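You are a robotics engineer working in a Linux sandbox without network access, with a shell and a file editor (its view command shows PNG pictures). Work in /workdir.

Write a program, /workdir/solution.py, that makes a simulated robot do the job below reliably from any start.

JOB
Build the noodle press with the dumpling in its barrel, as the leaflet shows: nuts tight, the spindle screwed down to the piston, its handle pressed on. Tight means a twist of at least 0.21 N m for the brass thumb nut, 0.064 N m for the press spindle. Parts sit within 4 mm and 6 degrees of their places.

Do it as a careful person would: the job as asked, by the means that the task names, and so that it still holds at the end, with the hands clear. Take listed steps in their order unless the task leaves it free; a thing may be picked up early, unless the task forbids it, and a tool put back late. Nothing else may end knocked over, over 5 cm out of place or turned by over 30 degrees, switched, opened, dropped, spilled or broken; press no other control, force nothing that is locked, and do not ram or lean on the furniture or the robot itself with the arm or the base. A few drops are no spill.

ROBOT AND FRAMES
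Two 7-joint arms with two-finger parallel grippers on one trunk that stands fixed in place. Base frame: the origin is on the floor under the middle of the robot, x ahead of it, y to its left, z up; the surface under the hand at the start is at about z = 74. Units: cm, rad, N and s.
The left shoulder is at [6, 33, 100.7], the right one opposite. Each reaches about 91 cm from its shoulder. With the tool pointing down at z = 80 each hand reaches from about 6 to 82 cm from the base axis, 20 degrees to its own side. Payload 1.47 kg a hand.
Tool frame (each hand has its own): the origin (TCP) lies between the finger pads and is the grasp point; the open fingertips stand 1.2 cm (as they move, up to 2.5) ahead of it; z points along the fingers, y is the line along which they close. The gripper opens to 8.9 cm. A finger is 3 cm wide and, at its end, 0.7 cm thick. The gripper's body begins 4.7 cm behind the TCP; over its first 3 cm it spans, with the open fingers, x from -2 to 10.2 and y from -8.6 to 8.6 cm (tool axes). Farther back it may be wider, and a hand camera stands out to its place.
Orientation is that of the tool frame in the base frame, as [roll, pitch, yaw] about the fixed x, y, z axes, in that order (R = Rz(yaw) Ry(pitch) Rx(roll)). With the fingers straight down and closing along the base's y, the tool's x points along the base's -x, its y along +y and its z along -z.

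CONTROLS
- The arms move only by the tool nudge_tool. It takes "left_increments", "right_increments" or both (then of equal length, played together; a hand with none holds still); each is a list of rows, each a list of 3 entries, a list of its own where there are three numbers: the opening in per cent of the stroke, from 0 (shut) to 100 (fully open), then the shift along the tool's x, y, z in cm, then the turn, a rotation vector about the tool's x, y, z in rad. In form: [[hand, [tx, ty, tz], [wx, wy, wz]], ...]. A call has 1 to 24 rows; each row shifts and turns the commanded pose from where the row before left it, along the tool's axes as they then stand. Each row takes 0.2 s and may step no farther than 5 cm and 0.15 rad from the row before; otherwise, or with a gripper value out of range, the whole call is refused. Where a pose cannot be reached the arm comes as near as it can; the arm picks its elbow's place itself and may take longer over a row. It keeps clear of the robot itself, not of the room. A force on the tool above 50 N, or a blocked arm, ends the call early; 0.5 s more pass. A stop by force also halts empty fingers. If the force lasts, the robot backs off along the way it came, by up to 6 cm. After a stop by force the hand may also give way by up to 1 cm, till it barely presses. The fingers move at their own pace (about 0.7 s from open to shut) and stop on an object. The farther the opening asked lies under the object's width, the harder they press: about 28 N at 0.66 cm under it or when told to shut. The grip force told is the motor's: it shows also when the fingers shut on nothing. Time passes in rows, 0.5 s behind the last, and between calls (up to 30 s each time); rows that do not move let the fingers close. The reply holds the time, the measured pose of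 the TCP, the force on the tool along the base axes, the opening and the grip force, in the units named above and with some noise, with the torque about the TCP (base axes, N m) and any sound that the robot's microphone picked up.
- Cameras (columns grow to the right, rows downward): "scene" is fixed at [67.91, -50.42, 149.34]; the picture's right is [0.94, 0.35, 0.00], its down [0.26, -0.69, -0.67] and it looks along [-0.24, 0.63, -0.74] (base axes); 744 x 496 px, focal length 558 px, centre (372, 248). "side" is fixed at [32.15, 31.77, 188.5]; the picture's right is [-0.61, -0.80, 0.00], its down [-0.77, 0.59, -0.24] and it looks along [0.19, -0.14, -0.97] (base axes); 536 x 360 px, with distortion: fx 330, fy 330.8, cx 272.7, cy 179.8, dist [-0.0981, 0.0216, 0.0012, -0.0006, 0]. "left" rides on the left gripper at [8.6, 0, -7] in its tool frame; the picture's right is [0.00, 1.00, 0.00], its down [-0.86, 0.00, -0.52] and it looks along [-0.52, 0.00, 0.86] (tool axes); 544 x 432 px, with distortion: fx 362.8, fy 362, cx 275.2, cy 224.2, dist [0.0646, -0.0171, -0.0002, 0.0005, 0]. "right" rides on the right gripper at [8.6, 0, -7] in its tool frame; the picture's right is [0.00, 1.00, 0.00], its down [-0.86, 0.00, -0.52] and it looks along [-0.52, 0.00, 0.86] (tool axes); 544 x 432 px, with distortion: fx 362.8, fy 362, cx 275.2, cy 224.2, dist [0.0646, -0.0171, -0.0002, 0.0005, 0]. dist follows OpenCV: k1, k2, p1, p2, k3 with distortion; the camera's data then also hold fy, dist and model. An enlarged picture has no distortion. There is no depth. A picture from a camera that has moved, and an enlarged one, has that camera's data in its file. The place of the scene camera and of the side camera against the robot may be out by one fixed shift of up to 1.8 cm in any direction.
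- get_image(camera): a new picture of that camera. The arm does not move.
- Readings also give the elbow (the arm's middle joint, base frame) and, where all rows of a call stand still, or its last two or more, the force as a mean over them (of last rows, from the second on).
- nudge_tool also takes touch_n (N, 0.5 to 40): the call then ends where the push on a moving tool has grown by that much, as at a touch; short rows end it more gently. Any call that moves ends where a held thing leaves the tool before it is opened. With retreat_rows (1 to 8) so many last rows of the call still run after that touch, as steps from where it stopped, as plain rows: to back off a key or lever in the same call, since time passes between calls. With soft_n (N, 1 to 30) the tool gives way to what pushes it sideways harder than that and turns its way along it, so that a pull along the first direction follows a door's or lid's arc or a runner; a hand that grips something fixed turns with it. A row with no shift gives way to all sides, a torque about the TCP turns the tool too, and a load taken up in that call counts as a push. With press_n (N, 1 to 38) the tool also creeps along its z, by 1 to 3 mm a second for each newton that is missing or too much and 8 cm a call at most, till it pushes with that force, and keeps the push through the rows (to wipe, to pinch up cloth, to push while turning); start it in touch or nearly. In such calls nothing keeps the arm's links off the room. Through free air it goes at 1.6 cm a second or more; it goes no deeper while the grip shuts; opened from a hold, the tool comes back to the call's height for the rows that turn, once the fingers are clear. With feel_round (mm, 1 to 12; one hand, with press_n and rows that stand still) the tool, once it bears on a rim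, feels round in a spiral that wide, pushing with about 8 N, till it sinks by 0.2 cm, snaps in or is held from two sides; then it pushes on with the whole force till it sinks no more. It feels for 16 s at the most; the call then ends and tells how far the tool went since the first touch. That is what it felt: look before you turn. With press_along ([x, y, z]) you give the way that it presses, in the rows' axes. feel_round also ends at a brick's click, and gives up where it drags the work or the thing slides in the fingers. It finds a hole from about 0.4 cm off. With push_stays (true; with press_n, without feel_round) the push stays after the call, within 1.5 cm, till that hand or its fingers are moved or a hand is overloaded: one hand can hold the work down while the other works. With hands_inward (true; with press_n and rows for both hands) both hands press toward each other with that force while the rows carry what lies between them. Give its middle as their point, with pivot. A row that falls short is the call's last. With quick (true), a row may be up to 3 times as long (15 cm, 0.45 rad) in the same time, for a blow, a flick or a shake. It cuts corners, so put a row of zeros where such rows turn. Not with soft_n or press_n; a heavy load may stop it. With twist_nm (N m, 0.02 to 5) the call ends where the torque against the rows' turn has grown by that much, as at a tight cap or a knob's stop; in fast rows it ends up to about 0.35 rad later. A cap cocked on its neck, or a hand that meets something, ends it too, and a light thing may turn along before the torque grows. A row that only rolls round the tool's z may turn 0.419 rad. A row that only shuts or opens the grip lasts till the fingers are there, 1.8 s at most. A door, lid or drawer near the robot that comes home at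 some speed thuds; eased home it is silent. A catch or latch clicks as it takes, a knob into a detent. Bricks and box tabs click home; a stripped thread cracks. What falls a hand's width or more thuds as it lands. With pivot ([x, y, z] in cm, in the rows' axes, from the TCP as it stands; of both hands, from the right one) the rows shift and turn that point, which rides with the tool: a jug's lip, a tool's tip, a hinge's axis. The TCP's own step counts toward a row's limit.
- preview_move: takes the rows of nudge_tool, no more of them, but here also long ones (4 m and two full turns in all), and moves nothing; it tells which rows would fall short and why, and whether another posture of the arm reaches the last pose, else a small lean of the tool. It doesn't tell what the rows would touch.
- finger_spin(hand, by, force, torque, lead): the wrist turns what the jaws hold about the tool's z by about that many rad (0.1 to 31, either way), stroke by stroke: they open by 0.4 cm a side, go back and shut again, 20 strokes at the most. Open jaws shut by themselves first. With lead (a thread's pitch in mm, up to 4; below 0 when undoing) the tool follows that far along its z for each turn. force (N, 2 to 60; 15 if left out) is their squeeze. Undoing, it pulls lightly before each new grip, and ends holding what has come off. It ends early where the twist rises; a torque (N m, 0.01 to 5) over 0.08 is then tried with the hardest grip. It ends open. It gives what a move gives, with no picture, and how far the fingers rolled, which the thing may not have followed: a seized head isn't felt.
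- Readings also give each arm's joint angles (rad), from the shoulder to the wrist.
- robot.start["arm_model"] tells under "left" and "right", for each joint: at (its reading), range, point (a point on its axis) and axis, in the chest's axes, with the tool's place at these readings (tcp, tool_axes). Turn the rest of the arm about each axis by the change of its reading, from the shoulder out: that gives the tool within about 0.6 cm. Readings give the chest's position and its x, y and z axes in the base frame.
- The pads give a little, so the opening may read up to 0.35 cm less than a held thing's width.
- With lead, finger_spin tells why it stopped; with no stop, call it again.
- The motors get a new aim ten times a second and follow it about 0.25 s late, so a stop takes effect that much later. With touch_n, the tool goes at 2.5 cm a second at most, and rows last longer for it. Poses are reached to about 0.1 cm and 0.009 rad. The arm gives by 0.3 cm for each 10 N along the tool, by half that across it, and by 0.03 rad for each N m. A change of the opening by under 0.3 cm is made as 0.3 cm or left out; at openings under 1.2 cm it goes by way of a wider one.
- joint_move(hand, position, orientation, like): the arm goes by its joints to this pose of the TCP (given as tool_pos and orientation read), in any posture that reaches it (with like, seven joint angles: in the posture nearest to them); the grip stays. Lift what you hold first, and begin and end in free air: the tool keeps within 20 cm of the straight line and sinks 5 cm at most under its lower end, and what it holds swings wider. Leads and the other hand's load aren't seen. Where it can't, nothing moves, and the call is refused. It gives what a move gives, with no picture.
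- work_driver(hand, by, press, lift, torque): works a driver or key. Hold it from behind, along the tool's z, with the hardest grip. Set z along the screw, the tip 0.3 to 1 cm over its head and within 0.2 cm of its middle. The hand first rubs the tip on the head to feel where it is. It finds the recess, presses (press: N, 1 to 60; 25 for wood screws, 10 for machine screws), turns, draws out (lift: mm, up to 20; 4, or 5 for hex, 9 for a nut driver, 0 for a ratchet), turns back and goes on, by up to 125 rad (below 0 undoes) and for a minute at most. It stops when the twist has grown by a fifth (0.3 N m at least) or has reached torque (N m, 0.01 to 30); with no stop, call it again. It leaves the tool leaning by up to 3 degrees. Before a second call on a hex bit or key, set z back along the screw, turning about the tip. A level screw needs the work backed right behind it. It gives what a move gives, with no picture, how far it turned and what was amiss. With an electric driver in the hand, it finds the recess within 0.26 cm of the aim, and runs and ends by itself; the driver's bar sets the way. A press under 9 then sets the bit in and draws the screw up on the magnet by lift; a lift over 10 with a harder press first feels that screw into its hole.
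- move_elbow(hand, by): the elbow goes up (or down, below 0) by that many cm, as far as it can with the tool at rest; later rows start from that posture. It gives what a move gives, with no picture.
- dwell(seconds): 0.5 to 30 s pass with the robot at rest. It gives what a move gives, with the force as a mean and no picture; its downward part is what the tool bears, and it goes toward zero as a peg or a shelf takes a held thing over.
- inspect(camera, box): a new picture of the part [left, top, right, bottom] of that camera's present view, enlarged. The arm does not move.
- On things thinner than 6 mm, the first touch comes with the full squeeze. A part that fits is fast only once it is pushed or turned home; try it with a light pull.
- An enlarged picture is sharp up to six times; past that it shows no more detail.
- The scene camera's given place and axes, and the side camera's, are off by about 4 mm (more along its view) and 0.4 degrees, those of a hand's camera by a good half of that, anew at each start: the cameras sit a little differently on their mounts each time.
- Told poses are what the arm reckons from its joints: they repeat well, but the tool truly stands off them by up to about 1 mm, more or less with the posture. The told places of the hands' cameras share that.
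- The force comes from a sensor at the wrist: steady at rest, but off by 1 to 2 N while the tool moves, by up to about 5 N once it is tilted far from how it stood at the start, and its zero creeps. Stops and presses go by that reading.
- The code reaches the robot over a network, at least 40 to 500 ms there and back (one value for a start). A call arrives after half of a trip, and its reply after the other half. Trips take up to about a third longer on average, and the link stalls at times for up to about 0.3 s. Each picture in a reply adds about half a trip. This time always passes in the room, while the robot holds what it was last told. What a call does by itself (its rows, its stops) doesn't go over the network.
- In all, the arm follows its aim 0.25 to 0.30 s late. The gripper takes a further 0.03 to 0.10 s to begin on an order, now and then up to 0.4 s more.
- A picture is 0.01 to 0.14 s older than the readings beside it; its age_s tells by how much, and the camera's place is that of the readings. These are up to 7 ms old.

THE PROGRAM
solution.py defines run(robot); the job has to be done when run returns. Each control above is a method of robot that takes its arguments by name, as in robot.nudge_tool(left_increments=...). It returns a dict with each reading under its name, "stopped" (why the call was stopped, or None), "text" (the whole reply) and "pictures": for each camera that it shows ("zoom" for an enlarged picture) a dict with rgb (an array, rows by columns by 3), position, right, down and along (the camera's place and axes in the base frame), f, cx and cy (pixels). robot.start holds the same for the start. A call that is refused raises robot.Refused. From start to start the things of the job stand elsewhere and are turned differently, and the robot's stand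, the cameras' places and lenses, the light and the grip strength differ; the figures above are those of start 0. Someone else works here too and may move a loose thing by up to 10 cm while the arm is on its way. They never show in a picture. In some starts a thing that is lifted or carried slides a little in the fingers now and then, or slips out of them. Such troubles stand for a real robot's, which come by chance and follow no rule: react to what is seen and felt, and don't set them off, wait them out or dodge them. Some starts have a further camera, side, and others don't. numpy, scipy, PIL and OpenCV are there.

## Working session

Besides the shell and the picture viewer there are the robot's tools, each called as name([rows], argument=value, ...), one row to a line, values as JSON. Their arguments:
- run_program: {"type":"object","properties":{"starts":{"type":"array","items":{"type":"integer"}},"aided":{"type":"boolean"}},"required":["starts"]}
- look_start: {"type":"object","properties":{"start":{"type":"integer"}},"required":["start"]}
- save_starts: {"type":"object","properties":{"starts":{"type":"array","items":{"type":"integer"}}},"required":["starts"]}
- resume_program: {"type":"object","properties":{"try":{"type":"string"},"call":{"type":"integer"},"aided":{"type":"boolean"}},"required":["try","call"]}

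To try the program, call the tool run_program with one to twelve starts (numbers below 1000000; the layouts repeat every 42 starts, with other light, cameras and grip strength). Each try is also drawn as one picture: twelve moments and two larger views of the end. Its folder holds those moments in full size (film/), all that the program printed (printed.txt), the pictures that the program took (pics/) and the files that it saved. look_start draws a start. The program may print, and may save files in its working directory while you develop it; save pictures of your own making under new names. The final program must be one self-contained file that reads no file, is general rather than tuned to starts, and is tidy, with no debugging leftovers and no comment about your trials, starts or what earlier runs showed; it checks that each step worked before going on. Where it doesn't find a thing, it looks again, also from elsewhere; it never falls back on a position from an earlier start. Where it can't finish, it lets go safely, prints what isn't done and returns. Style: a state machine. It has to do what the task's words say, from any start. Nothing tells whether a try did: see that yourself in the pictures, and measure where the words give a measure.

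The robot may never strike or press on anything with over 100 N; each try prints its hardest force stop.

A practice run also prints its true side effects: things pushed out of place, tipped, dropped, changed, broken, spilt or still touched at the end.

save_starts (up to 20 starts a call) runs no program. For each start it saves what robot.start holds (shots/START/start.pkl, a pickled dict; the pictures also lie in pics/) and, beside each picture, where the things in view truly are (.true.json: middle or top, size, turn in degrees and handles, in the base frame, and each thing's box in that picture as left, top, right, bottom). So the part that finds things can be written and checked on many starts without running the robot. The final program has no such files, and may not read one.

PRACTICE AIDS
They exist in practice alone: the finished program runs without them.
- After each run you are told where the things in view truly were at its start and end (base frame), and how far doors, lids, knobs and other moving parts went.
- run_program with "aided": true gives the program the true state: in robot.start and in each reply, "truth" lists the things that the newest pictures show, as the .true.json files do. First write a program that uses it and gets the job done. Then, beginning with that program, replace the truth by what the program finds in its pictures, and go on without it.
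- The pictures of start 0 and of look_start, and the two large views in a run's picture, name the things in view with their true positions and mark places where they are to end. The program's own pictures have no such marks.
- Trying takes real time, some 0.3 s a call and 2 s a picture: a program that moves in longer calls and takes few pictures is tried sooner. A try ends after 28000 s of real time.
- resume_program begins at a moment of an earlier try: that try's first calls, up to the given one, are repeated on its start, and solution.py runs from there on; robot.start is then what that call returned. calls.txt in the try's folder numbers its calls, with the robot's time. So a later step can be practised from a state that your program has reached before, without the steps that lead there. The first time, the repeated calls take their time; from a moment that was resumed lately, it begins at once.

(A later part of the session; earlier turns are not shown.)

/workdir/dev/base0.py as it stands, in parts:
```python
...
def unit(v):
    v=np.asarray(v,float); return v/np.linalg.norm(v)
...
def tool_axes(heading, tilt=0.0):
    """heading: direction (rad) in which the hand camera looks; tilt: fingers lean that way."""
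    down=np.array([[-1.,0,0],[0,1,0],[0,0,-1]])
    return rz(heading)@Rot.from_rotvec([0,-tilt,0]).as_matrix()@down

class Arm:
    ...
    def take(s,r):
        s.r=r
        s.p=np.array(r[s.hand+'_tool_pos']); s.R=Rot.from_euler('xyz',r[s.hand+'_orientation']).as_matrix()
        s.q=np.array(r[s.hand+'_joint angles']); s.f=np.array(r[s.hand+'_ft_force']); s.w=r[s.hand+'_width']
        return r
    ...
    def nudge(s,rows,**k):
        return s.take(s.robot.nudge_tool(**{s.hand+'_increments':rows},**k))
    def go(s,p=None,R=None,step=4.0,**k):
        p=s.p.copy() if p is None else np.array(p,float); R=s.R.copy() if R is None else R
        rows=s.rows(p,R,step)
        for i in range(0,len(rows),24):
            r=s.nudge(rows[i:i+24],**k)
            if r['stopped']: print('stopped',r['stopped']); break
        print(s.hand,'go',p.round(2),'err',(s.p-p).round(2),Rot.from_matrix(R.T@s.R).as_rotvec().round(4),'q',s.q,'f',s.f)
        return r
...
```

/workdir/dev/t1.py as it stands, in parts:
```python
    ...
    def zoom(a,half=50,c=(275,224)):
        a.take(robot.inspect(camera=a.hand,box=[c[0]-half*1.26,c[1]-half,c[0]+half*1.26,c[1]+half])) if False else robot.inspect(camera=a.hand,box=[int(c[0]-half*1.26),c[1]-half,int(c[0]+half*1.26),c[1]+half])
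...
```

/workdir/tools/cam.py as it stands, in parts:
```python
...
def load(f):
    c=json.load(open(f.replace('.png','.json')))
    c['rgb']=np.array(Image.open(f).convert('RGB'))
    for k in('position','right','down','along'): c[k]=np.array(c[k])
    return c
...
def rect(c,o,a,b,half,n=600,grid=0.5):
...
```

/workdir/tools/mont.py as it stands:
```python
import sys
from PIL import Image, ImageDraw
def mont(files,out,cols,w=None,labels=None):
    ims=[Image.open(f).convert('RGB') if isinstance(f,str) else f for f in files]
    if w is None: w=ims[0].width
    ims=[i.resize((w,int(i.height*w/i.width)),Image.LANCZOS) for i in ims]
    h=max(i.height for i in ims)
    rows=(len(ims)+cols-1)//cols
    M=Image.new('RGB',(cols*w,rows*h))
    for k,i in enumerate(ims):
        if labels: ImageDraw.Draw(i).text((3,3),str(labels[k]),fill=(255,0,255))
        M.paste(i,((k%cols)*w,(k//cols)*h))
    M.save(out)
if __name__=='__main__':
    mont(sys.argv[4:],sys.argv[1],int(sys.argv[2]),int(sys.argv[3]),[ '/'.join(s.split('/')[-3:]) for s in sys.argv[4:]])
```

View /workdir/v/a.png

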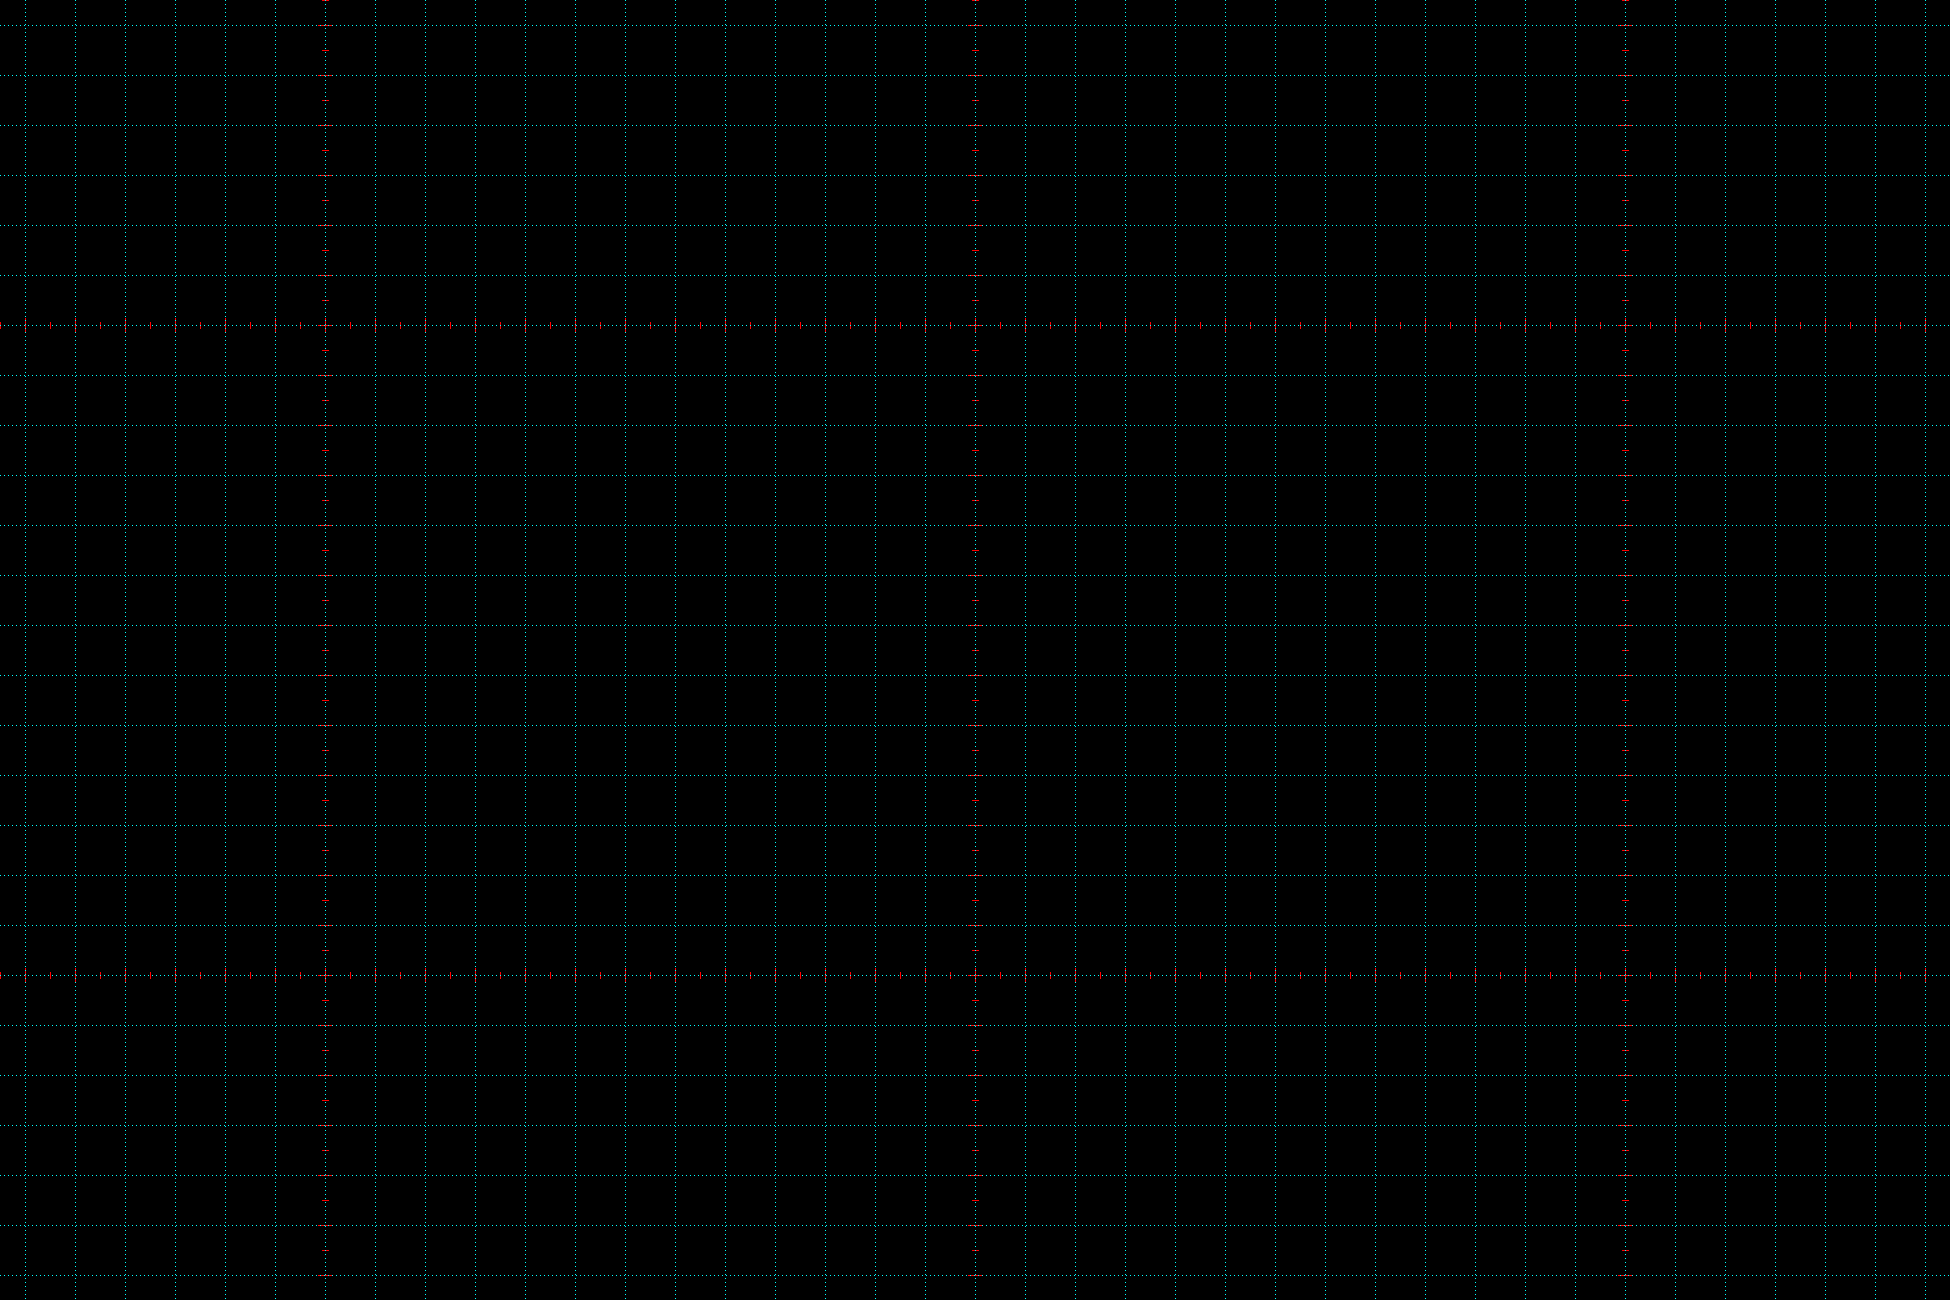

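```bash
cd /workdir; cat > dev/t2.py <<'E'
def look_axes(along, down):
    a=unit(along); d=np.array(down,float); d=unit(d-a*(d@a)); r=np.cross(d,a)
    Ct=np.array([[0,1,0],[-0.856,0,-0.516],[-0.516,0,0.856]]).T
    return np.c_[r,d,a]@Ct.T
def run(robot):
    L=Arm(robot,'left'); Rr=Arm(robot,'right')
    L.go([42,22,100],tool_axes(np.pi/2))
    L.go([42,22,100],tool_axes(np.pi-0.01))
    Rr.go([40,-20,107],tool_axes(-np.pi/2))
    Rr.go([40,-20,107],tool_axes(-np.pi))
    Rr.go([40,-20,107],tool_axes(-np.pi*1.5))
    R=look_axes([0,1,0],[0,0,1])
    cam=np.array([42,-28,107.])
    Rr.go(cam-R@np.array([8.6,0,-7]),R)
    robot.get_image(camera='right')
    def z(): robot.inspect(camera='right',box=[150,124,400,324])
    z()
    L.go([42,22,100],tool_axes(np.pi/2)); z()
    L.open=68; L.nudge([[68,[0,0,0],[0,0,0]]]); print(L.w); z()
    L.open=23; L.nudge([[23,[0,0,0],[0,0,0]]]); print(L.w); z()
    L.go([42,22,100],tool_axes(np.pi)); z()
    L.go([42,22,100],tool_axes(np.pi*1.5)); z()
    robot.get_image(camera='left')
    P=np.array([55,20,100.]); R=tool_axes(2.1)
    L.take(robot.joint_move(hand='left',position=P.tolist(),orientation=Rot.from_matrix(R).as_euler('xyz').tolist()))
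    rng=np.random.default_rng(0)
    def err(): return (L.p-P).round(2),Rot.from_matrix(R.T@L.R).as_rotvec().round(3)
    print('jm',err(),L.q)
    for size in (2,0.6,0.3,0.2,0.12):
        for i in range(5):
            d=unit(rng.normal(size=3))*size
            P=P+d
            L.nudge([[23,(R.T@d).tolist(),[0,0,0]]]); a=err()
            L.take(robot.dwell(seconds=1.0)); print(size,d.round(2),a,err())
    for i in range(6):
        d=unit(rng.normal(size=3))*0.05
        P=P+d
        L.nudge([[23,[0,0,-0.3],[0,0,0]],[23,(R.T@d+[0,0,.3]).tolist(),[0,0,0]]]); a=err()
        L.take(robot.dwell(seconds=1.0)); print('kick',d.round(2),a,err())
    for i in range(8):
        P=P+[0,0,-0.3]
        L.nudge([[23,[0,0,0.05],[0,0,0]]]*6); a=err()
        L.take(robot.dwell(seconds=1.0)); print('slow',a,err())
E
cat dev/base0.py dev/t2.py > solution.py
```

```text
(no output)
```

run_program(starts=[0], aided=true)

```text
start 0: the program ran to its end; ended at 139 s after 98 calls; force stops 0; side effects: none; picture: runs/008_start0/film.png
truly, at the start (base frame, cm): cast iron press foot middle [61.2, 25.0, 75.6], turned -90.0 degrees; catch dish middle [49.5, 48.2, 75.2], turned -94.0 degrees; three-cornered plate middle [52.4, 68.5, 74.8], turned -94.0 degrees; three-armed yoke middle [67.8, 67.3, 75.4], turned -94.0 degrees; press leg middle [72.2, 6.5, 84.4], turned -90.0 degrees; brass sleeve middle [62.7, 6.5, 79.1], turned -90.0 degrees; press leg middle [72.2, -1.0, 84.4], turned -90.0 degrees; brass sleeve middle [62.7, -1.0, 79.1], turned -90.0 degrees; press leg middle [72.2, -8.5, 84.4], turned -90.0 degrees; brass sleeve middle [62.7, -8.5, 79.1], turned -90.0 degrees; holed die cup middle [60.4, 46.3, 75.6], turned -94.0 degrees; press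 barrel middle [62.7, -18.0, 77.5], turned -90.0 degrees; rice dumpling middle [48.7, -18.0, 76.1], turned -90.0 degrees; press piston middle [54.2, -8.5, 77.0], turned -90.0 degrees; brass thumb nut middle [47.2, 6.5, 75.1], turned -90.0 degrees; brass thumb nut middle [47.2, -1.0, 75.1], turned -90.0 degrees
truly, at the end (base frame, cm): cast iron press foot middle [61.2, 25.0, 75.6], turned -90.0 degrees; catch dish middle [49.5, 48.2, 75.2], turned -94.0 degrees; three-cornered plate middle [52.4, 68.5, 74.8], turned -94.0 degrees; three-armed yoke middle [67.8, 67.3, 75.4], turned -94.0 degrees; press leg middle [72.2, 6.5, 84.4], turned -90.0 degrees; brass sleeve middle [62.7, 6.5, 79.1], turned -90.0 degrees; press leg middle [72.2, -1.0, 84.4], turned -90.0 degrees; brass sleeve middle [62.7, -1.0, 79.1], turned -90.0 degrees; press leg middle [72.2, -8.5, 84.4], turned -90.0 degrees; brass sleeve middle [62.7, -8.5, 79.1], turned -90.0 degrees; holed die cup middle [60.4, 46.3, 75.6], turned -94.0 degrees; press barrel middle [62.7, -18.0, 77.5], turned -90.0 degrees; rice dumpling middle [48.7, -18.0, 76.1], turned -90.0 degrees; press piston middle [54.2, -8.5, 77.0], turned -90.0 degrees; brass thumb nut middle [47.2, 6.5, 75.1], turned -90.0 degrees; brass thumb nut middle [47.2, -1.0, 75.1], turned -90.0 degrees
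([0.01, 0.02, 0.05]), array([ 0.001, -0.002, -0.002])) (array([0.01, 0.01, 0.03]), array([ 0.001, -0.003, -0.002]))
0.12 [0.09 0.07 0.04] (array([-0.01, -0.01, -0.01]), array([ 0.001, -0.003, -0.002])) (array([-0.01, -0.02,  0.  ]), array([ 0.001, -0.003, -0.002]))
0.12 [-0.11  0.    0.04] (array([-0.01,  0.03, -0.03]), array([ 0.001, -0.003, -0.002])) (array([ 0.  ,  0.02, -0.02]), array([ 0.001, -0.003, -0.002]))
0.12 [ 0.06 -0.03  0.1 ] (array([-0.04, -0.05, -0.02]), array([ 0.001, -0.003, -0.002])) (array([-0.03, -0.04, -0.02]), array([ 0.001, -0.003, -0.002]))
kick [-0.04 -0.02  0.03] (array([ 0.01, -0.02, -0.03]), array([ 0.001, -0.003, -0.002])) (array([ 0.01, -0.02, -0.02]), array([ 0.001, -0.003, -0.002]))
kick [0.   0.05 0.  ] (array([-0.01,  0.03,  0.04]), array([ 0.001, -0.003, -0.002])) (array([-0.02,  0.02,  0.03]), array([ 0.001, -0.003, -0.002]))
kick [-0.02 -0.01 -0.04] (array([ 0.01,  0.04, -0.05]), array([ 0.001, -0.003,  0.   ])) (array([ 0.01,  0.05, -0.03]), array([-0.001, -0.003, -0.002]))
kick [-0.04  0.02  0.02] (array([0.05, 0.04, 0.07]), array([-0.001, -0.003, -0.002])) (array([0.04, 0.03, 0.06]), array([-0.001, -0.003, -0.002]))
kick [ 0.03 -0.02  0.04] (array([0.01, 0.05, 0.05]), array([-0.001, -0.003, -0.002])) (array([0.01, 0.05, 0.04]), array([-0.001, -0.003, -0.002]))
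kick [-0.01  0.05 -0.01] (array([0.04, 0.01, 0.05]), array([-0.001, -0.003, -0.002])) (array([0.03, 0.01, 0.03]), array([-0.001, -0.003, -0.002]))
slow (array([0.03, 0.02, 0.01]), array([-0.001, -0.003, -0.002])) (array([0.04, 0.02, 0.02]), array([-0.001, -0.003, -0.002]))
slow (array([0.03, 0.03, 0.02]), array([-0.001, -0.003, -0.002])) (array([0.03, 0.03, 0.04]), array([-0.001, -0.003, -0.002]))
slow (array([ 0.05,  0.02, -0.01]), array([-0.001, -0.003, -0.002])) (array([0.06, 0.02, 0.01]), array([-0.001, -0.003, -0.002]))
slow (array([ 0.03, -0.  ,  0.  ]), array([-0.001, -0.003, -0.002])) (array([ 0.03, -0.  ,  0.01]), array([-0.001, -0.003, -0.002]))
slow (array([ 0.04,  0.03, -0.01]), array([-0.001, -0.003, -0.002])) (array([0.03, 0.03, 0.01]), array([-0.001, -0.003, -0.002]))
slow (array([0.05, 0.03, 0.  ]), array([-0.001, -0.003, -0.002])) (array([0.06, 0.03, 0.02]), array([-0.001, -0.003, -0.002]))
slow (array([0.01, 0.01, 0.04]), array([-0.001, -0.003, -0.002])) (array([ 0.02, -0.  ,  0.05]), array([-0.001, -0.003, -0.002]))
slow (array([0.  , 0.02, 0.03]), array([-0.001, -0.003, -0.002])) (array([0.  , 0.02, 0.04]), array([-0.001, -0.003, -0.002]))
```

```bash
cd /workdir; cat runs/008_start0/printed.txt | head -38 | sed 's/array//g'; python3 - <<'E'
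import sys,glob; sys.path.insert(0,'tools')
from cam import *
from mont import mont
fs=sorted(glob.glob('runs/008_start0/pics/*zoom.png'))
ims=[]
for f in fs:
    c=load(f)
    im=rect(c,[42,22,108],[1,0,0],[0,0,-1],13,n=650,grid=1)
    for k in range(-12,13,2):
        p=int(k/13*325+325)
        im[p,::4]=(0,255,255); im[::4,p]=(0,255,255)
    ims.append(Image.fromarray(im))
mont(ims,'v/a.png',3,650)
E
```

```text
left go [ 42.  22. 100.] err [ 0.03 -0.01 -0.09] [ 0.0004 -0.003  -0.0038] q [ 0.794 -0.37  -0.435  2.279 -0.168  1.206 -1.121] f [0.  0.1 0.2]
left go [ 42.  22. 100.] err [ 0.   -0.03  0.11] [-0.0016 -0.      0.006 ] q [ 0.55  -0.344 -0.225  2.279 -0.079  1.197  0.351] f [ 0.1 -0.1  0.3]
right go [ 40. -20. 107.] err [-0.04 -0.07 -0.08] [-0.0016 -0.004   0.0018] q [ 1.025 -0.464 -0.517  2.126 -0.229  1.431 -0.983] f [0.1 0.1 0. ]
right go [ 40. -20. 107.] err [0.06 0.   0.04] [ 0.0016 -0.002   0.    ] q [ 0.71  -0.407 -0.279  2.126 -0.108  1.408  0.469] f [0.4 0.2 0.2]
right go [ 40. -20. 107.] err [0.02 0.08 0.1 ] [ 0.0016 -0.     -0.0018] q [ 0.475 -0.391 -0.086  2.128 -0.035  1.401  1.969] f [-0.1 -0.2 -0.1]
right go [ 42.   -17.57 110.75] err [ 0.   -0.06 -0.02] [ 0.0021 -0.0027 -0.0009] q [ 0.604 -0.476 -0.604  2.311  0.808  1.285  1.354] f [1.  0.8 0.3]
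left go [ 42.  22. 100.] err [ 0.02 -0.02 -0.05] [0.0006 0.     0.0002] q [ 0.801 -0.372 -0.443  2.279 -0.168  1.206 -1.124] f [ 0.1 -0.1  0.2]
6.08
2.09
left go [ 42.  22. 100.] err [-0.01 -0.03 -0.04] [-0.0016 -0.001   0.002 ] q [ 0.564 -0.344 -0.236  2.283 -0.082  1.196  0.37 ] f [ 0.2 -0.1  0. ]
left go [ 42.  22. 100.] err [ 0.03 -0.03 -0.01] [-0.0036 -0.004   0.0018] q [ 0.351 -0.337 -0.049  2.286 -0.016  1.189  1.881] f [-0.2  0.   0.3]
jm (([-0.03,  0.01, -0.03]), ([-0.001, -0.004,  0.   ])) [ 0.086  0.108  0.183  1.819 -0.023  1.22  -0.766]
2 [ 0.38 -0.4   1.92] (([-0.02, -0.02, -0.08]), ([-0.002, -0.004,  0.   ])) (([-0.02, -0.04, -0.  ]), ([-0.001, -0.003, -0.002]))
2 [ 0.32 -1.64  1.1 ] (([-0.03,  0.08, -0.01]), ([-0.001, -0.003, -0.002])) (([-0.05,  0.04,  0.01]), ([-0.001, -0.003, -0.002]))
2 [ 1.48  1.08 -0.8 ] (([ 0.04, -0.04,  0.05]), ([-0.002, -0.001,  0.   ])) (([ 0.02, -0.  ,  0.  ]), ([ 0.001, -0.003, -0.002]))
2 [-1.79 -0.88  0.06] (([ 0.  ,  0.02, -0.06]), ([ 0.001, -0.004,  0.   ])) (([ 0.  ,  0.02, -0.07]), ([-0.001, -0.003, -0.002]))
2 [-1.76 -0.17 -0.94] (([-0.01,  0.03, -0.07]), ([-0.001, -0.003, -0.002])) (([-0.  ,  0.  , -0.05]), ([-0.001, -0.003, -0.002]))
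0.6 [-0.45 -0.34 -0.2 ] (([ 0.  , -0.03,  0.  ]), ([-0.001, -0.003, -0.002])) (([ 0.01, -0.01,  0.  ]), ([-0.001, -0.003, -0.002]))
0.6 [ 0.22  0.55 -0.07] (([ 0.05, -0.01, -0.03]), ([-0.002, -0.003,  0.   ])) (([ 0.05, -0.02, -0.03]), ([-0.   , -0.004, -0.002]))
0.6 [ 0.53 -0.26  0.14] (([ 0.02, -0.02, -0.05]), ([-0.   , -0.004, -0.002])) (([0.01, 0.  , 0.02]), ([-0.   , -0.004, -0.002]))
0.6 [ 0.46  0.05 -0.38] (([-0.02, -0.  ,  0.01]), ([-0.   , -0.004, -0.002])) (([-0.03, -0.  , -0.01]), ([-0.   , -0.004, -0.002]))
0.6 [-0.53 -0.26  0.13] (([-0.04, -0.01, -0.06]), ([-0.   , -0.004, -0.002])) (([-0.02, -0.  , -0.05]), ([-0.   , -0.004, -0.002]))
0.3 [-0.29 -0.06 -0.05] (([-0.02, -0.03,  0.04]), ([-0.001, -0.002,  0.   ])) (([-0.01,  0.01,  0.01]), ([-0.   , -0.003, -0.002]))
0.3 [0.24 0.09 0.16] (([-0.  ,  0.  , -0.04]), ([-0.   , -0.003, -0.002])) (([-0.01, -0.02, -0.03]), ([-0.   , -0.003, -0.002]))
0.3 [-0.19 -0.04  0.23] (([-0.  , -0.03, -0.03]), ([-0.   , -0.003, -0.002])) (([-0.01, -0.05, -0.02]), ([-0.   , -0.003, -0.002]))
0.3 [ 0.18 -0.15  0.18] (([-0.01, -0.05,  0.03]), ([ 0.001, -0.003,  0.   ])) (([-0.02, -0.03,  0.02]), ([-0.   , -0.004, -0.002]))
0.3 [0.26 0.15 0.05] (([-0.03,  0.04, -0.07]), ([-0.002, -0.004, -0.002])) (([-0.04,  0.02, -0.04]), ([-0.   , -0.004, -0.002]))
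0.2 [-0.03  0.12  0.16] (([0.03, 0.03, 0.02]), ([-0.   , -0.004, -0.002])) (([0.03, 0.02, 0.01]), ([-0.   , -0.004, -0.002]))
0.2 [0.16 0.12 0.03] (([-0.03, -0.03, -0.  ]), ([-0.   , -0.004, -0.002])) (([-0.03, -0.03,  0.01]), ([-0.   , -0.004, -0.002]))
0.2 [-0.18 -0.    0.1 ] (([ 0.  ,  0.03, -0.01]), ([-0.   , -0.004, -0.002])) (([ 0.  ,  0.03, -0.03]), ([-0.   , -0.004, -0.002]))
0.2 [-0.18  0.06  0.06] (([0.05, 0.  , 0.03]), ([-0.   , -0.004, -0.002])) (([-0.03, -0.02,  0.03]), ([-0.   , -0.004, -0.002]))
0.2 [ 0.09 -0.16 -0.09] (([-0.02,  0.04, -0.  ]), ([-0.   , -0.004, -0.002])) (([-0.04,  0.04, -0.  ]), ([-0.   , -0.004, -0.002]))
0.12 [-0.02 -0.07  0.1 ] (([ 0.01, -0.  , -0.03]), ([-0.001, -0.004,  0.   ])) (([ 0.02,  0.01, -0.02]), ([ 0.001, -0.003, -0.002]))
0.12 [-0.09  0.06 -0.05] (([0.01, 0.02, 0.05]), ([ 0.001, -0.002, -0.002])) (([0.01, 0.01, 0.03]), ([ 0.001, -0.003, -0.002]))
0.12 [0.09 0.07 0.04] (([-0.01, -0.01, -0.01]), ([ 0.001, -0.003, -0.002])) (([-0.01, -0.02,  0.  ]), ([ 0.001, -0.003, -0.002]))
0.12 [-0.11  0.    0.04] (([-0.01,  0.03, -0.03]), ([ 0.001, -0.003, -0.002])) (([ 0.  ,  0.02, -0.02]), ([ 0.001, -0.003, -0.002]))
0.12 [ 0.06 -0.03  0.1 ] (([-0.04, -0.05, -0.02]), ([ 0.001, -0.003, -0.002])) (([-0.03, -0.04, -0.02]), ([ 0.001, -0.003, -0.002]))
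kick [-0.04 -0.02  0.03] (([ 0.01, -0.02, -0.03]), ([ 0.001, -0.003, -0.002])) (([ 0.01, -0.02, -0.02]), ([ 0.001, -0.003, -0.002]))
```

View /workdir/v/a.png

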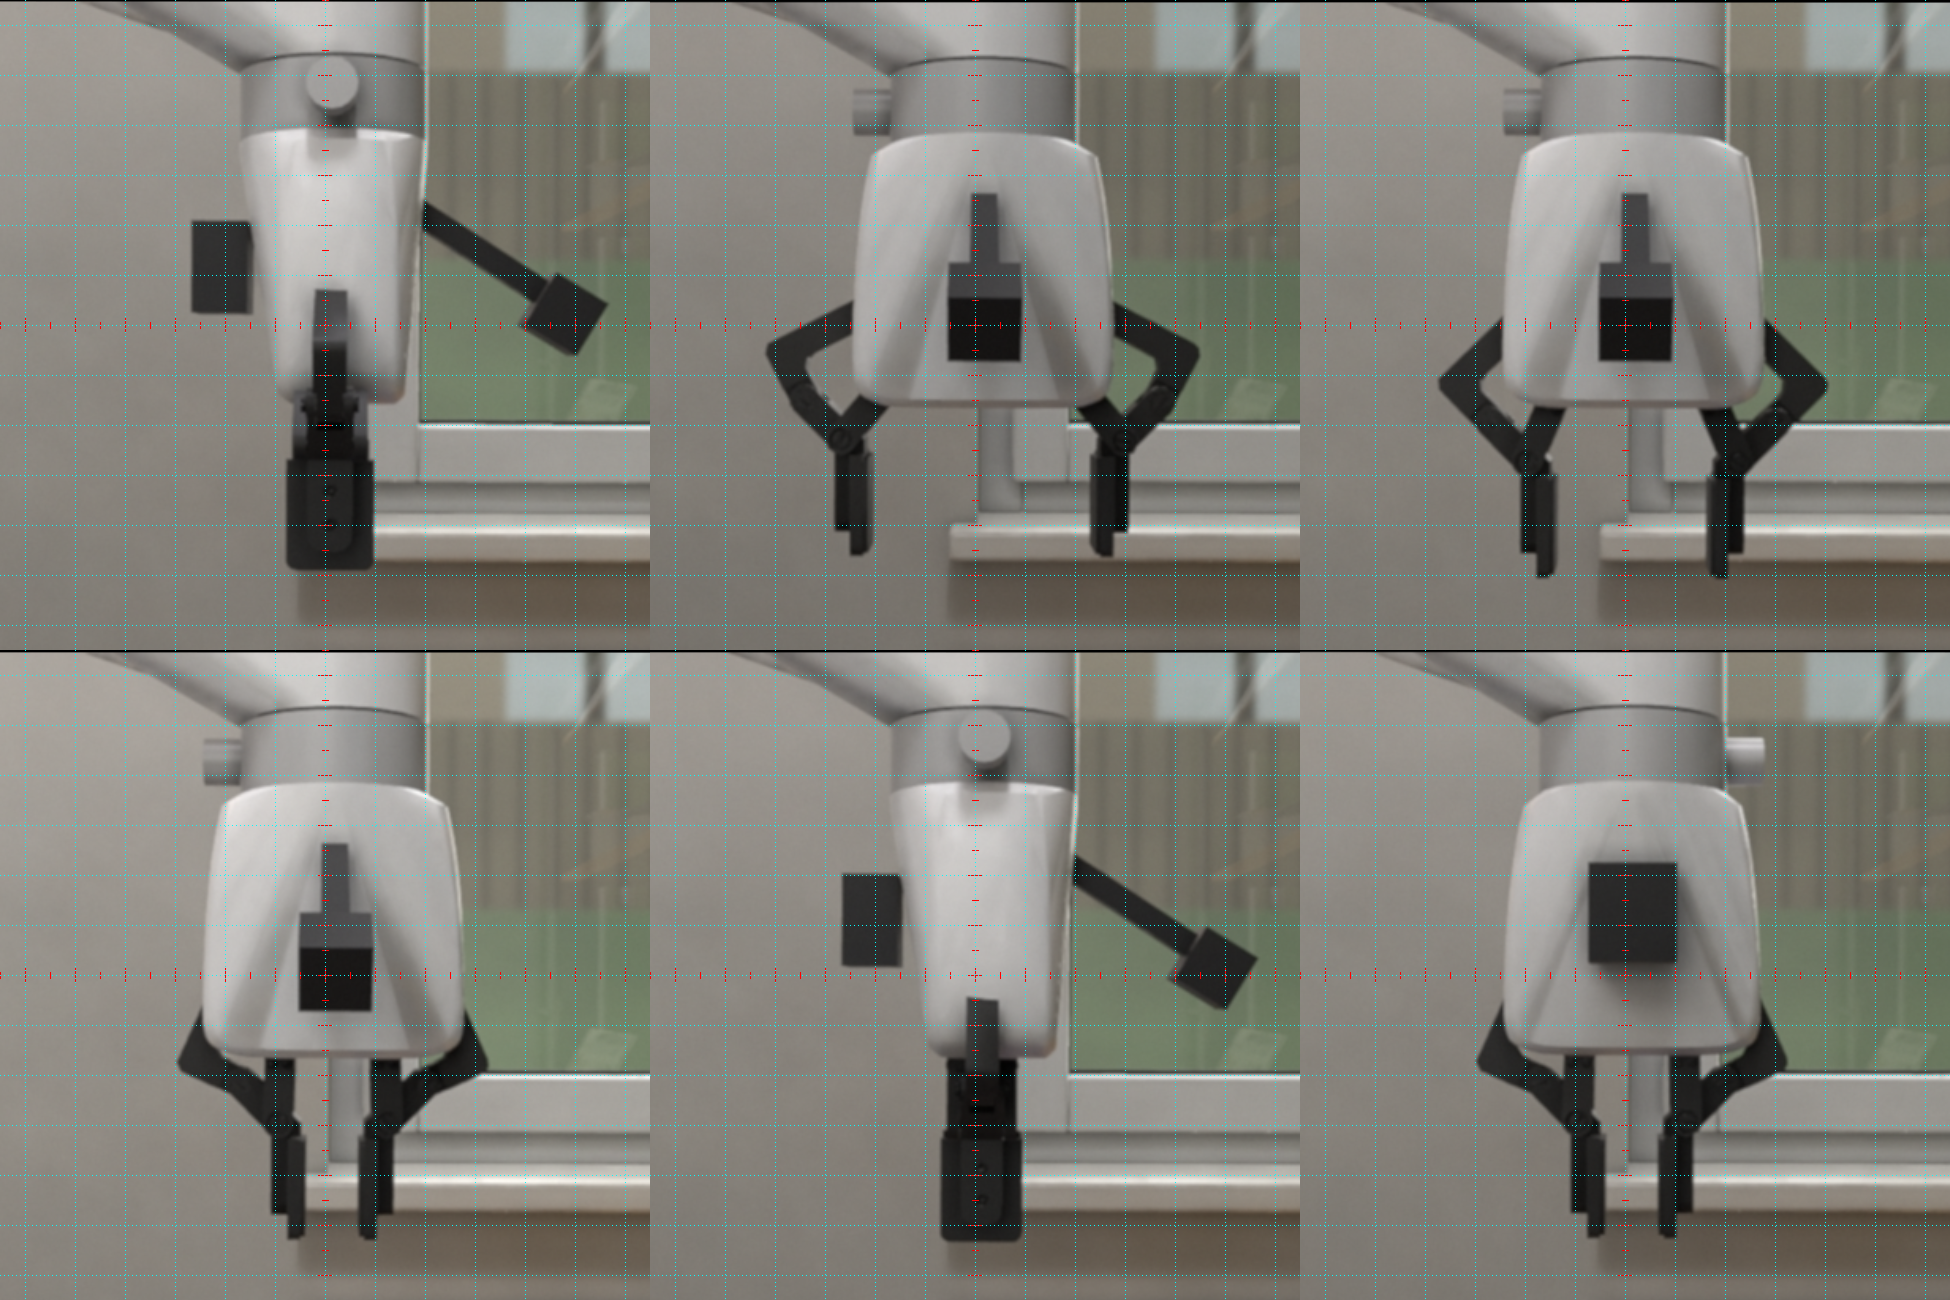

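```bash
cd /workdir; cat > dev/base1.py <<'E'
import math, time
import numpy as np
import cv2
from scipy.spatial.transform import Rotation as Rot
np.set_printoptions(suppress=True,precision=3,linewidth=200)
rad=math.radians
def unit(v):
    v=np.asarray(v,float); return v/np.linalg.norm(v)
def rot(v): return Rot.from_rotvec(v).as_matrix()
def rz(a): return rot([0,0,a])
def axes(facing, lean=0.0, roll=0.0):
    return rz(facing)@rot([roll,0,0])@rot([0,-lean,0])@np.diag([1.,-1,-1])
def tip(w): return 1.2+math.sqrt(5.5**2-(3.5465-(8.89-w)/2)**2)-4.204
CAM=np.array([8.6,0,-7]); ALONG=np.array([-0.516,0,0.856])
class Arm:
    def __init__(s,robot,hand):
        s.robot=robot; s.hand=hand; s.take(robot.start); s.sync()
        s.open=100 if s.r[hand+'_gripper_force']<3 and s.w>8.7 else (0 if s.r[hand+'_gripper_force']>3 else s.w/8.89*100)
    def take(s,r):
        s.r=r
        s.p=np.array(r[s.hand+'_tool_pos']); s.R=Rot.from_euler('xyz',r[s.hand+'_orientation']).as_matrix()
        s.q=np.array(r[s.hand+'_joint angles']); s.f=np.array(r[s.hand+'_ft_force']); s.w=r[s.hand+'_width']
        s.t=np.array(r[s.hand+'_ft_torque']); s.g=r[s.hand+'_gripper_force']
        return r
    def sync(s): s.cp=s.p.copy(); s.cR=s.R.copy()
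    def rows(s,p,R,step=4.0,turn=0.14):
        rv=Rot.from_matrix(s.cR.T@R).as_rotvec(); d=np.asarray(p)-s.cp
        n=max(1,int(math.ceil(max(np.linalg.norm(d)/step,np.linalg.norm(rv)/turn)-1e-6)))
        out=[];Rc=s.cR
        for i in range(n):
            out.append([s.open,(Rc.T@d/n).tolist(),(rv/n).tolist()]); Rc=Rc@rot(rv/n)
        return out
    def nudge(s,rows,**k):
        return s.take(s.robot.nudge_tool(**{s.hand+'_increments':rows},**k))
    def extra(s):
        return [l for l in s.r['text'].split('\n') if not l.startswith(('clock','left_','right_','chest','left joints','right joints'))]
    def say(s,what):
        print(f"[{s.r['clock']}]",s.hand,what,'p',s.p,'f',s.f,'t',s.t,'w',s.w,'g',s.g,s.r['stopped'] or '',s.extra() or '')
    def go(s,p=None,R=None,step=4.0,**k):
        p=s.cp.copy() if p is None else np.array(p,float); R=s.cR.copy() if R is None else R
        rows=s.rows(p,R,step)
        for i in range(0,len(rows),24):
            r=s.nudge(rows[i:i+24],**k)
            if r['stopped']: break
        e=s.p-p; er=Rot.from_matrix(R.T@s.R).as_rotvec()
        if r['stopped'] or k or np.linalg.norm(e)>0.3 or np.linalg.norm(er)>0.02: s.sync()
        else: s.cp,s.cR=p,R
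        s.say(f'go err {e.round(2)} {er.round(3)} q {s.q.round(2)}')
        return r
    def by(s,d,**k): return s.go(s.cp+np.array(d,float),**k)
    def fine(s,p,tol=0.03):
        p=np.array(p,float)
        for i in range(6):
            e=p-s.p
            if np.linalg.norm(e[:2])<tol and abs(e[2])<0.1: break
            s.nudge([[s.open,(s.cR.T@[0,0,0.2]).tolist(),[0,0,0]],[s.open,(s.cR.T@(0.7*e-[0,0,0.2])).tolist(),[0,0,0]]]+[[s.open,[0,0,0],[0,0,0]]]*2)
        s.cp=p; s.say(f'fine {i} {(s.p-p).round(2)}')
    def grip(s,w):
        s.open=float(np.clip(w/8.89*100,0,100)); s.nudge([[s.open,[0,0,0],[0,0,0]]]); s.say('grip')
    def wait(s,t=0.5):
        s.take(s.robot.dwell(seconds=t)); s.say(f"mean {s.r[s.hand+'_mean force']}")
    def press(s,n,rows=5,**k):
        s.nudge([[s.open,[0,0,0],[0,0,0]]]*rows,press_n=n,**k); s.sync(); s.say('press')
    def aim(s,target,facing,dist,lean=0.0,**k):
        R=axes(facing,lean)
        return s.go(np.array(target)-R@ALONG*dist-R@CAM,R,**k)
    def zoom(s,P,half=40):
        c=s.p+s.R@CAM; d=s.R.T@(np.array(P)-c); z=d@ALONG
        u=275+363*d[1]/z; v=224+362*(d@[-0.856,0,-0.516])/z
        u=np.clip(u,half*1.26,544-half*1.26); v=np.clip(v,half,432-half)
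        return s.robot.inspect(camera=s.hand,box=[int(u-half*1.26),int(v-half),int(u+half*1.26),int(v+half)])
    def shot(s): return s.robot.get_image(camera=s.hand)
def truth(robot,names=None):
    r=robot.get_image(camera='side')
    for t in r['truth']:
        if names is None or any(n in t['name'] for n in names): print('   TRUE',t['name'],t['centre'],t['yaw'],t['tilt'],t['foot_top_z'],t['size'])
E
cat > dev/t3.py <<'E'
def run(robot):
    L=Arm(robot,'left'); Q=Arm(robot,'right')
    print(type(robot.start['truth']), str(robot.start['truth'])[:300])
    L.go([42,42,105],axes(rad(-180+1)) if False else axes(rad(-110)))
    Q.go([45,-15,110],axes(rad(-100)) if False else axes(rad(100)))
    R=axes(rad(30),rad(45))
    G=np.array([72.2,6.5,90.0])
    Q.go([50,-10,108],axes(rad(30),rad(20)))
    Q.grip(3.5)
    Q.go(G-R[:,2]*10,R); Q.shot()
    Q.go(G-R[:,2]*1.0,step=2); Q.grip(0); Q.wait(); Q.shot()
    Q.by([0,0,5],step=1); Q.wait()
    Q.go(np.array([57.55,18.68,94])-R[:,2]*1.0+[0,0,1]); Q.shot()
    L.aim([57.55,18.68,80],rad(-190),20,lean=rad(-30)) if False else None
    L.go([45,42,100],axes(rad(-30)))
    L.go([45,42,100],axes(rad(90)))
    L.aim([57.55,18.68,79.5],rad(120),22,lean=rad(-25))
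    L.shot(); L.zoom([57.55,18.68,79.5],50)
E
cat dev/base1.py dev/t3.py > solution.py
```

```text
(no output)
```

run_program(starts=[0], aided=true)

```text
start 0: the program ran to its end; ended at 29 s after 19 calls; force stops 0; side effects: press leg0 is still touched; picture: runs/009_start0/film.png
truly, at the start (base frame, cm): cast iron press foot middle [61.2, 25.0, 75.6], turned -90.0 degrees; catch dish middle [49.5, 48.2, 75.2], turned -94.0 degrees; three-cornered plate middle [52.4, 68.5, 74.8], turned -94.0 degrees; three-armed yoke middle [67.8, 67.3, 75.4], turned -94.0 degrees; press leg middle [72.2, 6.5, 84.4], turned -90.0 degrees; brass sleeve middle [62.7, 6.5, 79.1], turned -90.0 degrees; press leg middle [72.2, -1.0, 84.4], turned -90.0 degrees; brass sleeve middle [62.7, -1.0, 79.1], turned -90.0 degrees; press leg middle [72.2, -8.5, 84.4], turned -90.0 degrees; brass sleeve middle [62.7, -8.5, 79.1], turned -90.0 degrees; holed die cup middle [60.4, 46.3, 75.6], turned -94.0 degrees; press barrel middle [62.7, -18.0, 77.5], turned -90.0 degrees; rice dumpling middle [48.7, -18.0, 76.1], turned -90.0 degrees; press piston middle [54.2, -8.5, 77.0], turned -90.0 degrees; brass thumb nut middle [47.2, 6.5, 75.1], turned -90.0 degrees; brass thumb nut middle [47.2, -1.0, 75.1], turned -90.0 degrees
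truly, at the end (base frame, cm): cast iron press foot middle [61.2, 25.0, 75.6], turned -90.0 degrees; catch dish middle [49.5, 48.2, 75.2], turned -94.0 degrees; three-cornered plate middle [52.4, 68.5, 74.8], turned -94.0 degrees; three-armed yoke middle [67.8, 67.3, 75.4], turned -94.0 degrees; press leg middle [57.8, 18.6, 89.4], turned -90.0 degrees; brass sleeve middle [62.8, 6.5, 79.1], turned -90.0 degrees; press leg middle [72.3, -1.0, 84.4], turned -90.0 degrees; brass sleeve middle [62.8, -1.0, 79.1], turned -90.0 degrees; press leg middle [72.3, -8.5, 84.4], turned -90.0 degrees; brass sleeve middle [62.8, -8.5, 79.1], turned -90.0 degrees; holed die cup middle [60.4, 46.3, 75.6], turned -94.0 degrees; press barrel middle [62.8, -18.0, 77.5], turned -90.0 degrees; rice dumpling middle [48.7, -17.9, 76.1], turned -90.0 degrees; press piston middle [54.3, -8.5, 77.0], turned -90.0 degrees; brass thumb nut middle [47.3, 6.5, 75.1], turned -90.0 degrees; brass thumb nut middle [47.3, -1.0, 75.1], turned -90.0 degrees
 3.2], 'yaw': -90.0, 'tilt': 0, 'foot_top_z': [74.0, 77.2]}, {'name': 'catch dish', 'centre': [49.5, 48.2, 75.2], 'size': [10.4, 10.4, 1.7], 'yaw': -94.0, 'tilt': 0, 'foot_top_z': [74.4, 76.1]}, {'name': 'three-corne
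[2.4] left go err [ 0.02 -0.01 -0.08] [ 0.    -0.003  0.   ] q [ 0.66 -0.52 -0.71  2.16 -0.34  1.4  -1.84] p [ 42.02  41.99 104.92] f [0.3 0.  0. ] t [0.03 0.05 0.  ] w 8.89 g 0.0  
[5.0] right go err [ 0.   -0.04  0.04] [-0.    -0.002  0.   ] q [ 1.19 -0.21 -0.66  1.83 -0.13  1.48 -1.2 ] p [ 45.   -15.04 110.04] f [ 0.   0.  -0.3] t [-0.01  0.02  0.  ] w 8.89 g 0.1  
[7.7] right go err [-0.02 -0.1  -0.03] [-0.002 -0.004  0.005] q [ 1.03 -0.24 -0.5   2.05 -0.14  0.96  0.06] p [ 49.98 -10.1  107.97] f [-0.1  0.1 -0.2] t [-0.01 -0.01  0.01] w 8.89 g 0.0  
[8.9] right grip p [ 49.94 -10.07 107.97] f [0.2 0.1 0.1] t [-0.02  0.04  0.01] w 3.5 g 0.1  
[10.9] right go err [-0.03 -0.11 -0.06] [-0.003 -0.     0.003] q [ 0.87  0.42 -0.32  1.86  0.5   0.1  -0.37] p [66.05  2.85 97.01] f [ 0.1  0.5 -0.3] t [-0.04  0.   -0.05] w 3.5 g 0.1  
[12.7] right go err [-0.05 -0.01  0.07] [-0.008  0.004  0.006] q [ 0.76  0.72 -0.22  1.58  0.53  0.09 -0.37] p [71.54  6.14 90.78] f [-2.9 -0.6  1.7] t [-0.12 -0.05 -0.27] w 3.53 g 1.1  
[13.9] right grip p [71.58  6.04 90.7 ] f [0.3 1.3 0.6] t [-0.02 -0.01 -0.07] w 0.8 g 27.9  
[15.0] right mean [0.47, 1.31, 0.88] p [71.57  6.05 90.7 ] f [0.5 1.1 0.8] t [ 0.    0.   -0.04] w 0.8 g 28.6  
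[16.9] right go err [-0.03 -0.05  0.04] [-0.003 -0.    -0.   ] q [ 0.8   0.64 -0.29  1.56  0.48  0.19 -0.32] p [71.56  6.1  95.75] f [ 0.3  0.6 -1.4] t [-0.07  0.05 -0.06] w 0.8 g 27.8  
[18.0] right mean [0.34, 0.57, -1.48] p [71.55  6.08 95.72] f [ 0.4  0.5 -1.5] t [-0.05  0.05 -0.03] w 0.8 g 28.1  
[20.4] right go err [ 0.14 -0.22 -0.04] [-0.003 -0.    -0.   ] q [ 1.43  0.62 -0.69  1.75  0.38  0.16  0.11] p [57.08 18.11 95.67] f [ 0.4  0.7 -1.1] t [-0.1   0.09 -0.06] w 0.8 g 28.1  
[23.2] left go err [ 0.04 -0.07  0.01] [-0.001 -0.002  0.002] q [ 0.4  -0.3  -0.56  2.2  -0.17  1.2  -0.6 ] p [ 45.04  41.93 100.01] f [-0.1 -0.4  0.1] t [ 0.06 -0.01  0.  ] w 8.89 g 0.0  
[26.9] left go err [ 0.01 -0.06  0.01] [-0.002 -0.     0.001] q [ 0.14 -0.27 -0.33  2.21 -0.09  1.19  1.43] p [ 45.01  41.94 100.01] f [ 0.  -0.3  0.4] t [0.06 0.01 0.  ] w 8.89 g 0.2  
[28.7] left go err [-0.   -0.07  0.01] [ 0.003  0.    -0.001] q [ 0.28  0.03 -0.22  2.33  0.65  0.64  1.66] p [53.8  25.1  89.07] f [ 1.7 -0.5 -0.6] t [ 0.02  0.2  -0.08] w 8.89 g 0.0
```

```bash
cd /workdir; python3 tools/mont.py v/a.png 3 640 $(ls runs/009_start0/pics/*.png | grep -v /000) runs/009_start0/film/11*.png
```

```text
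(no output)
```

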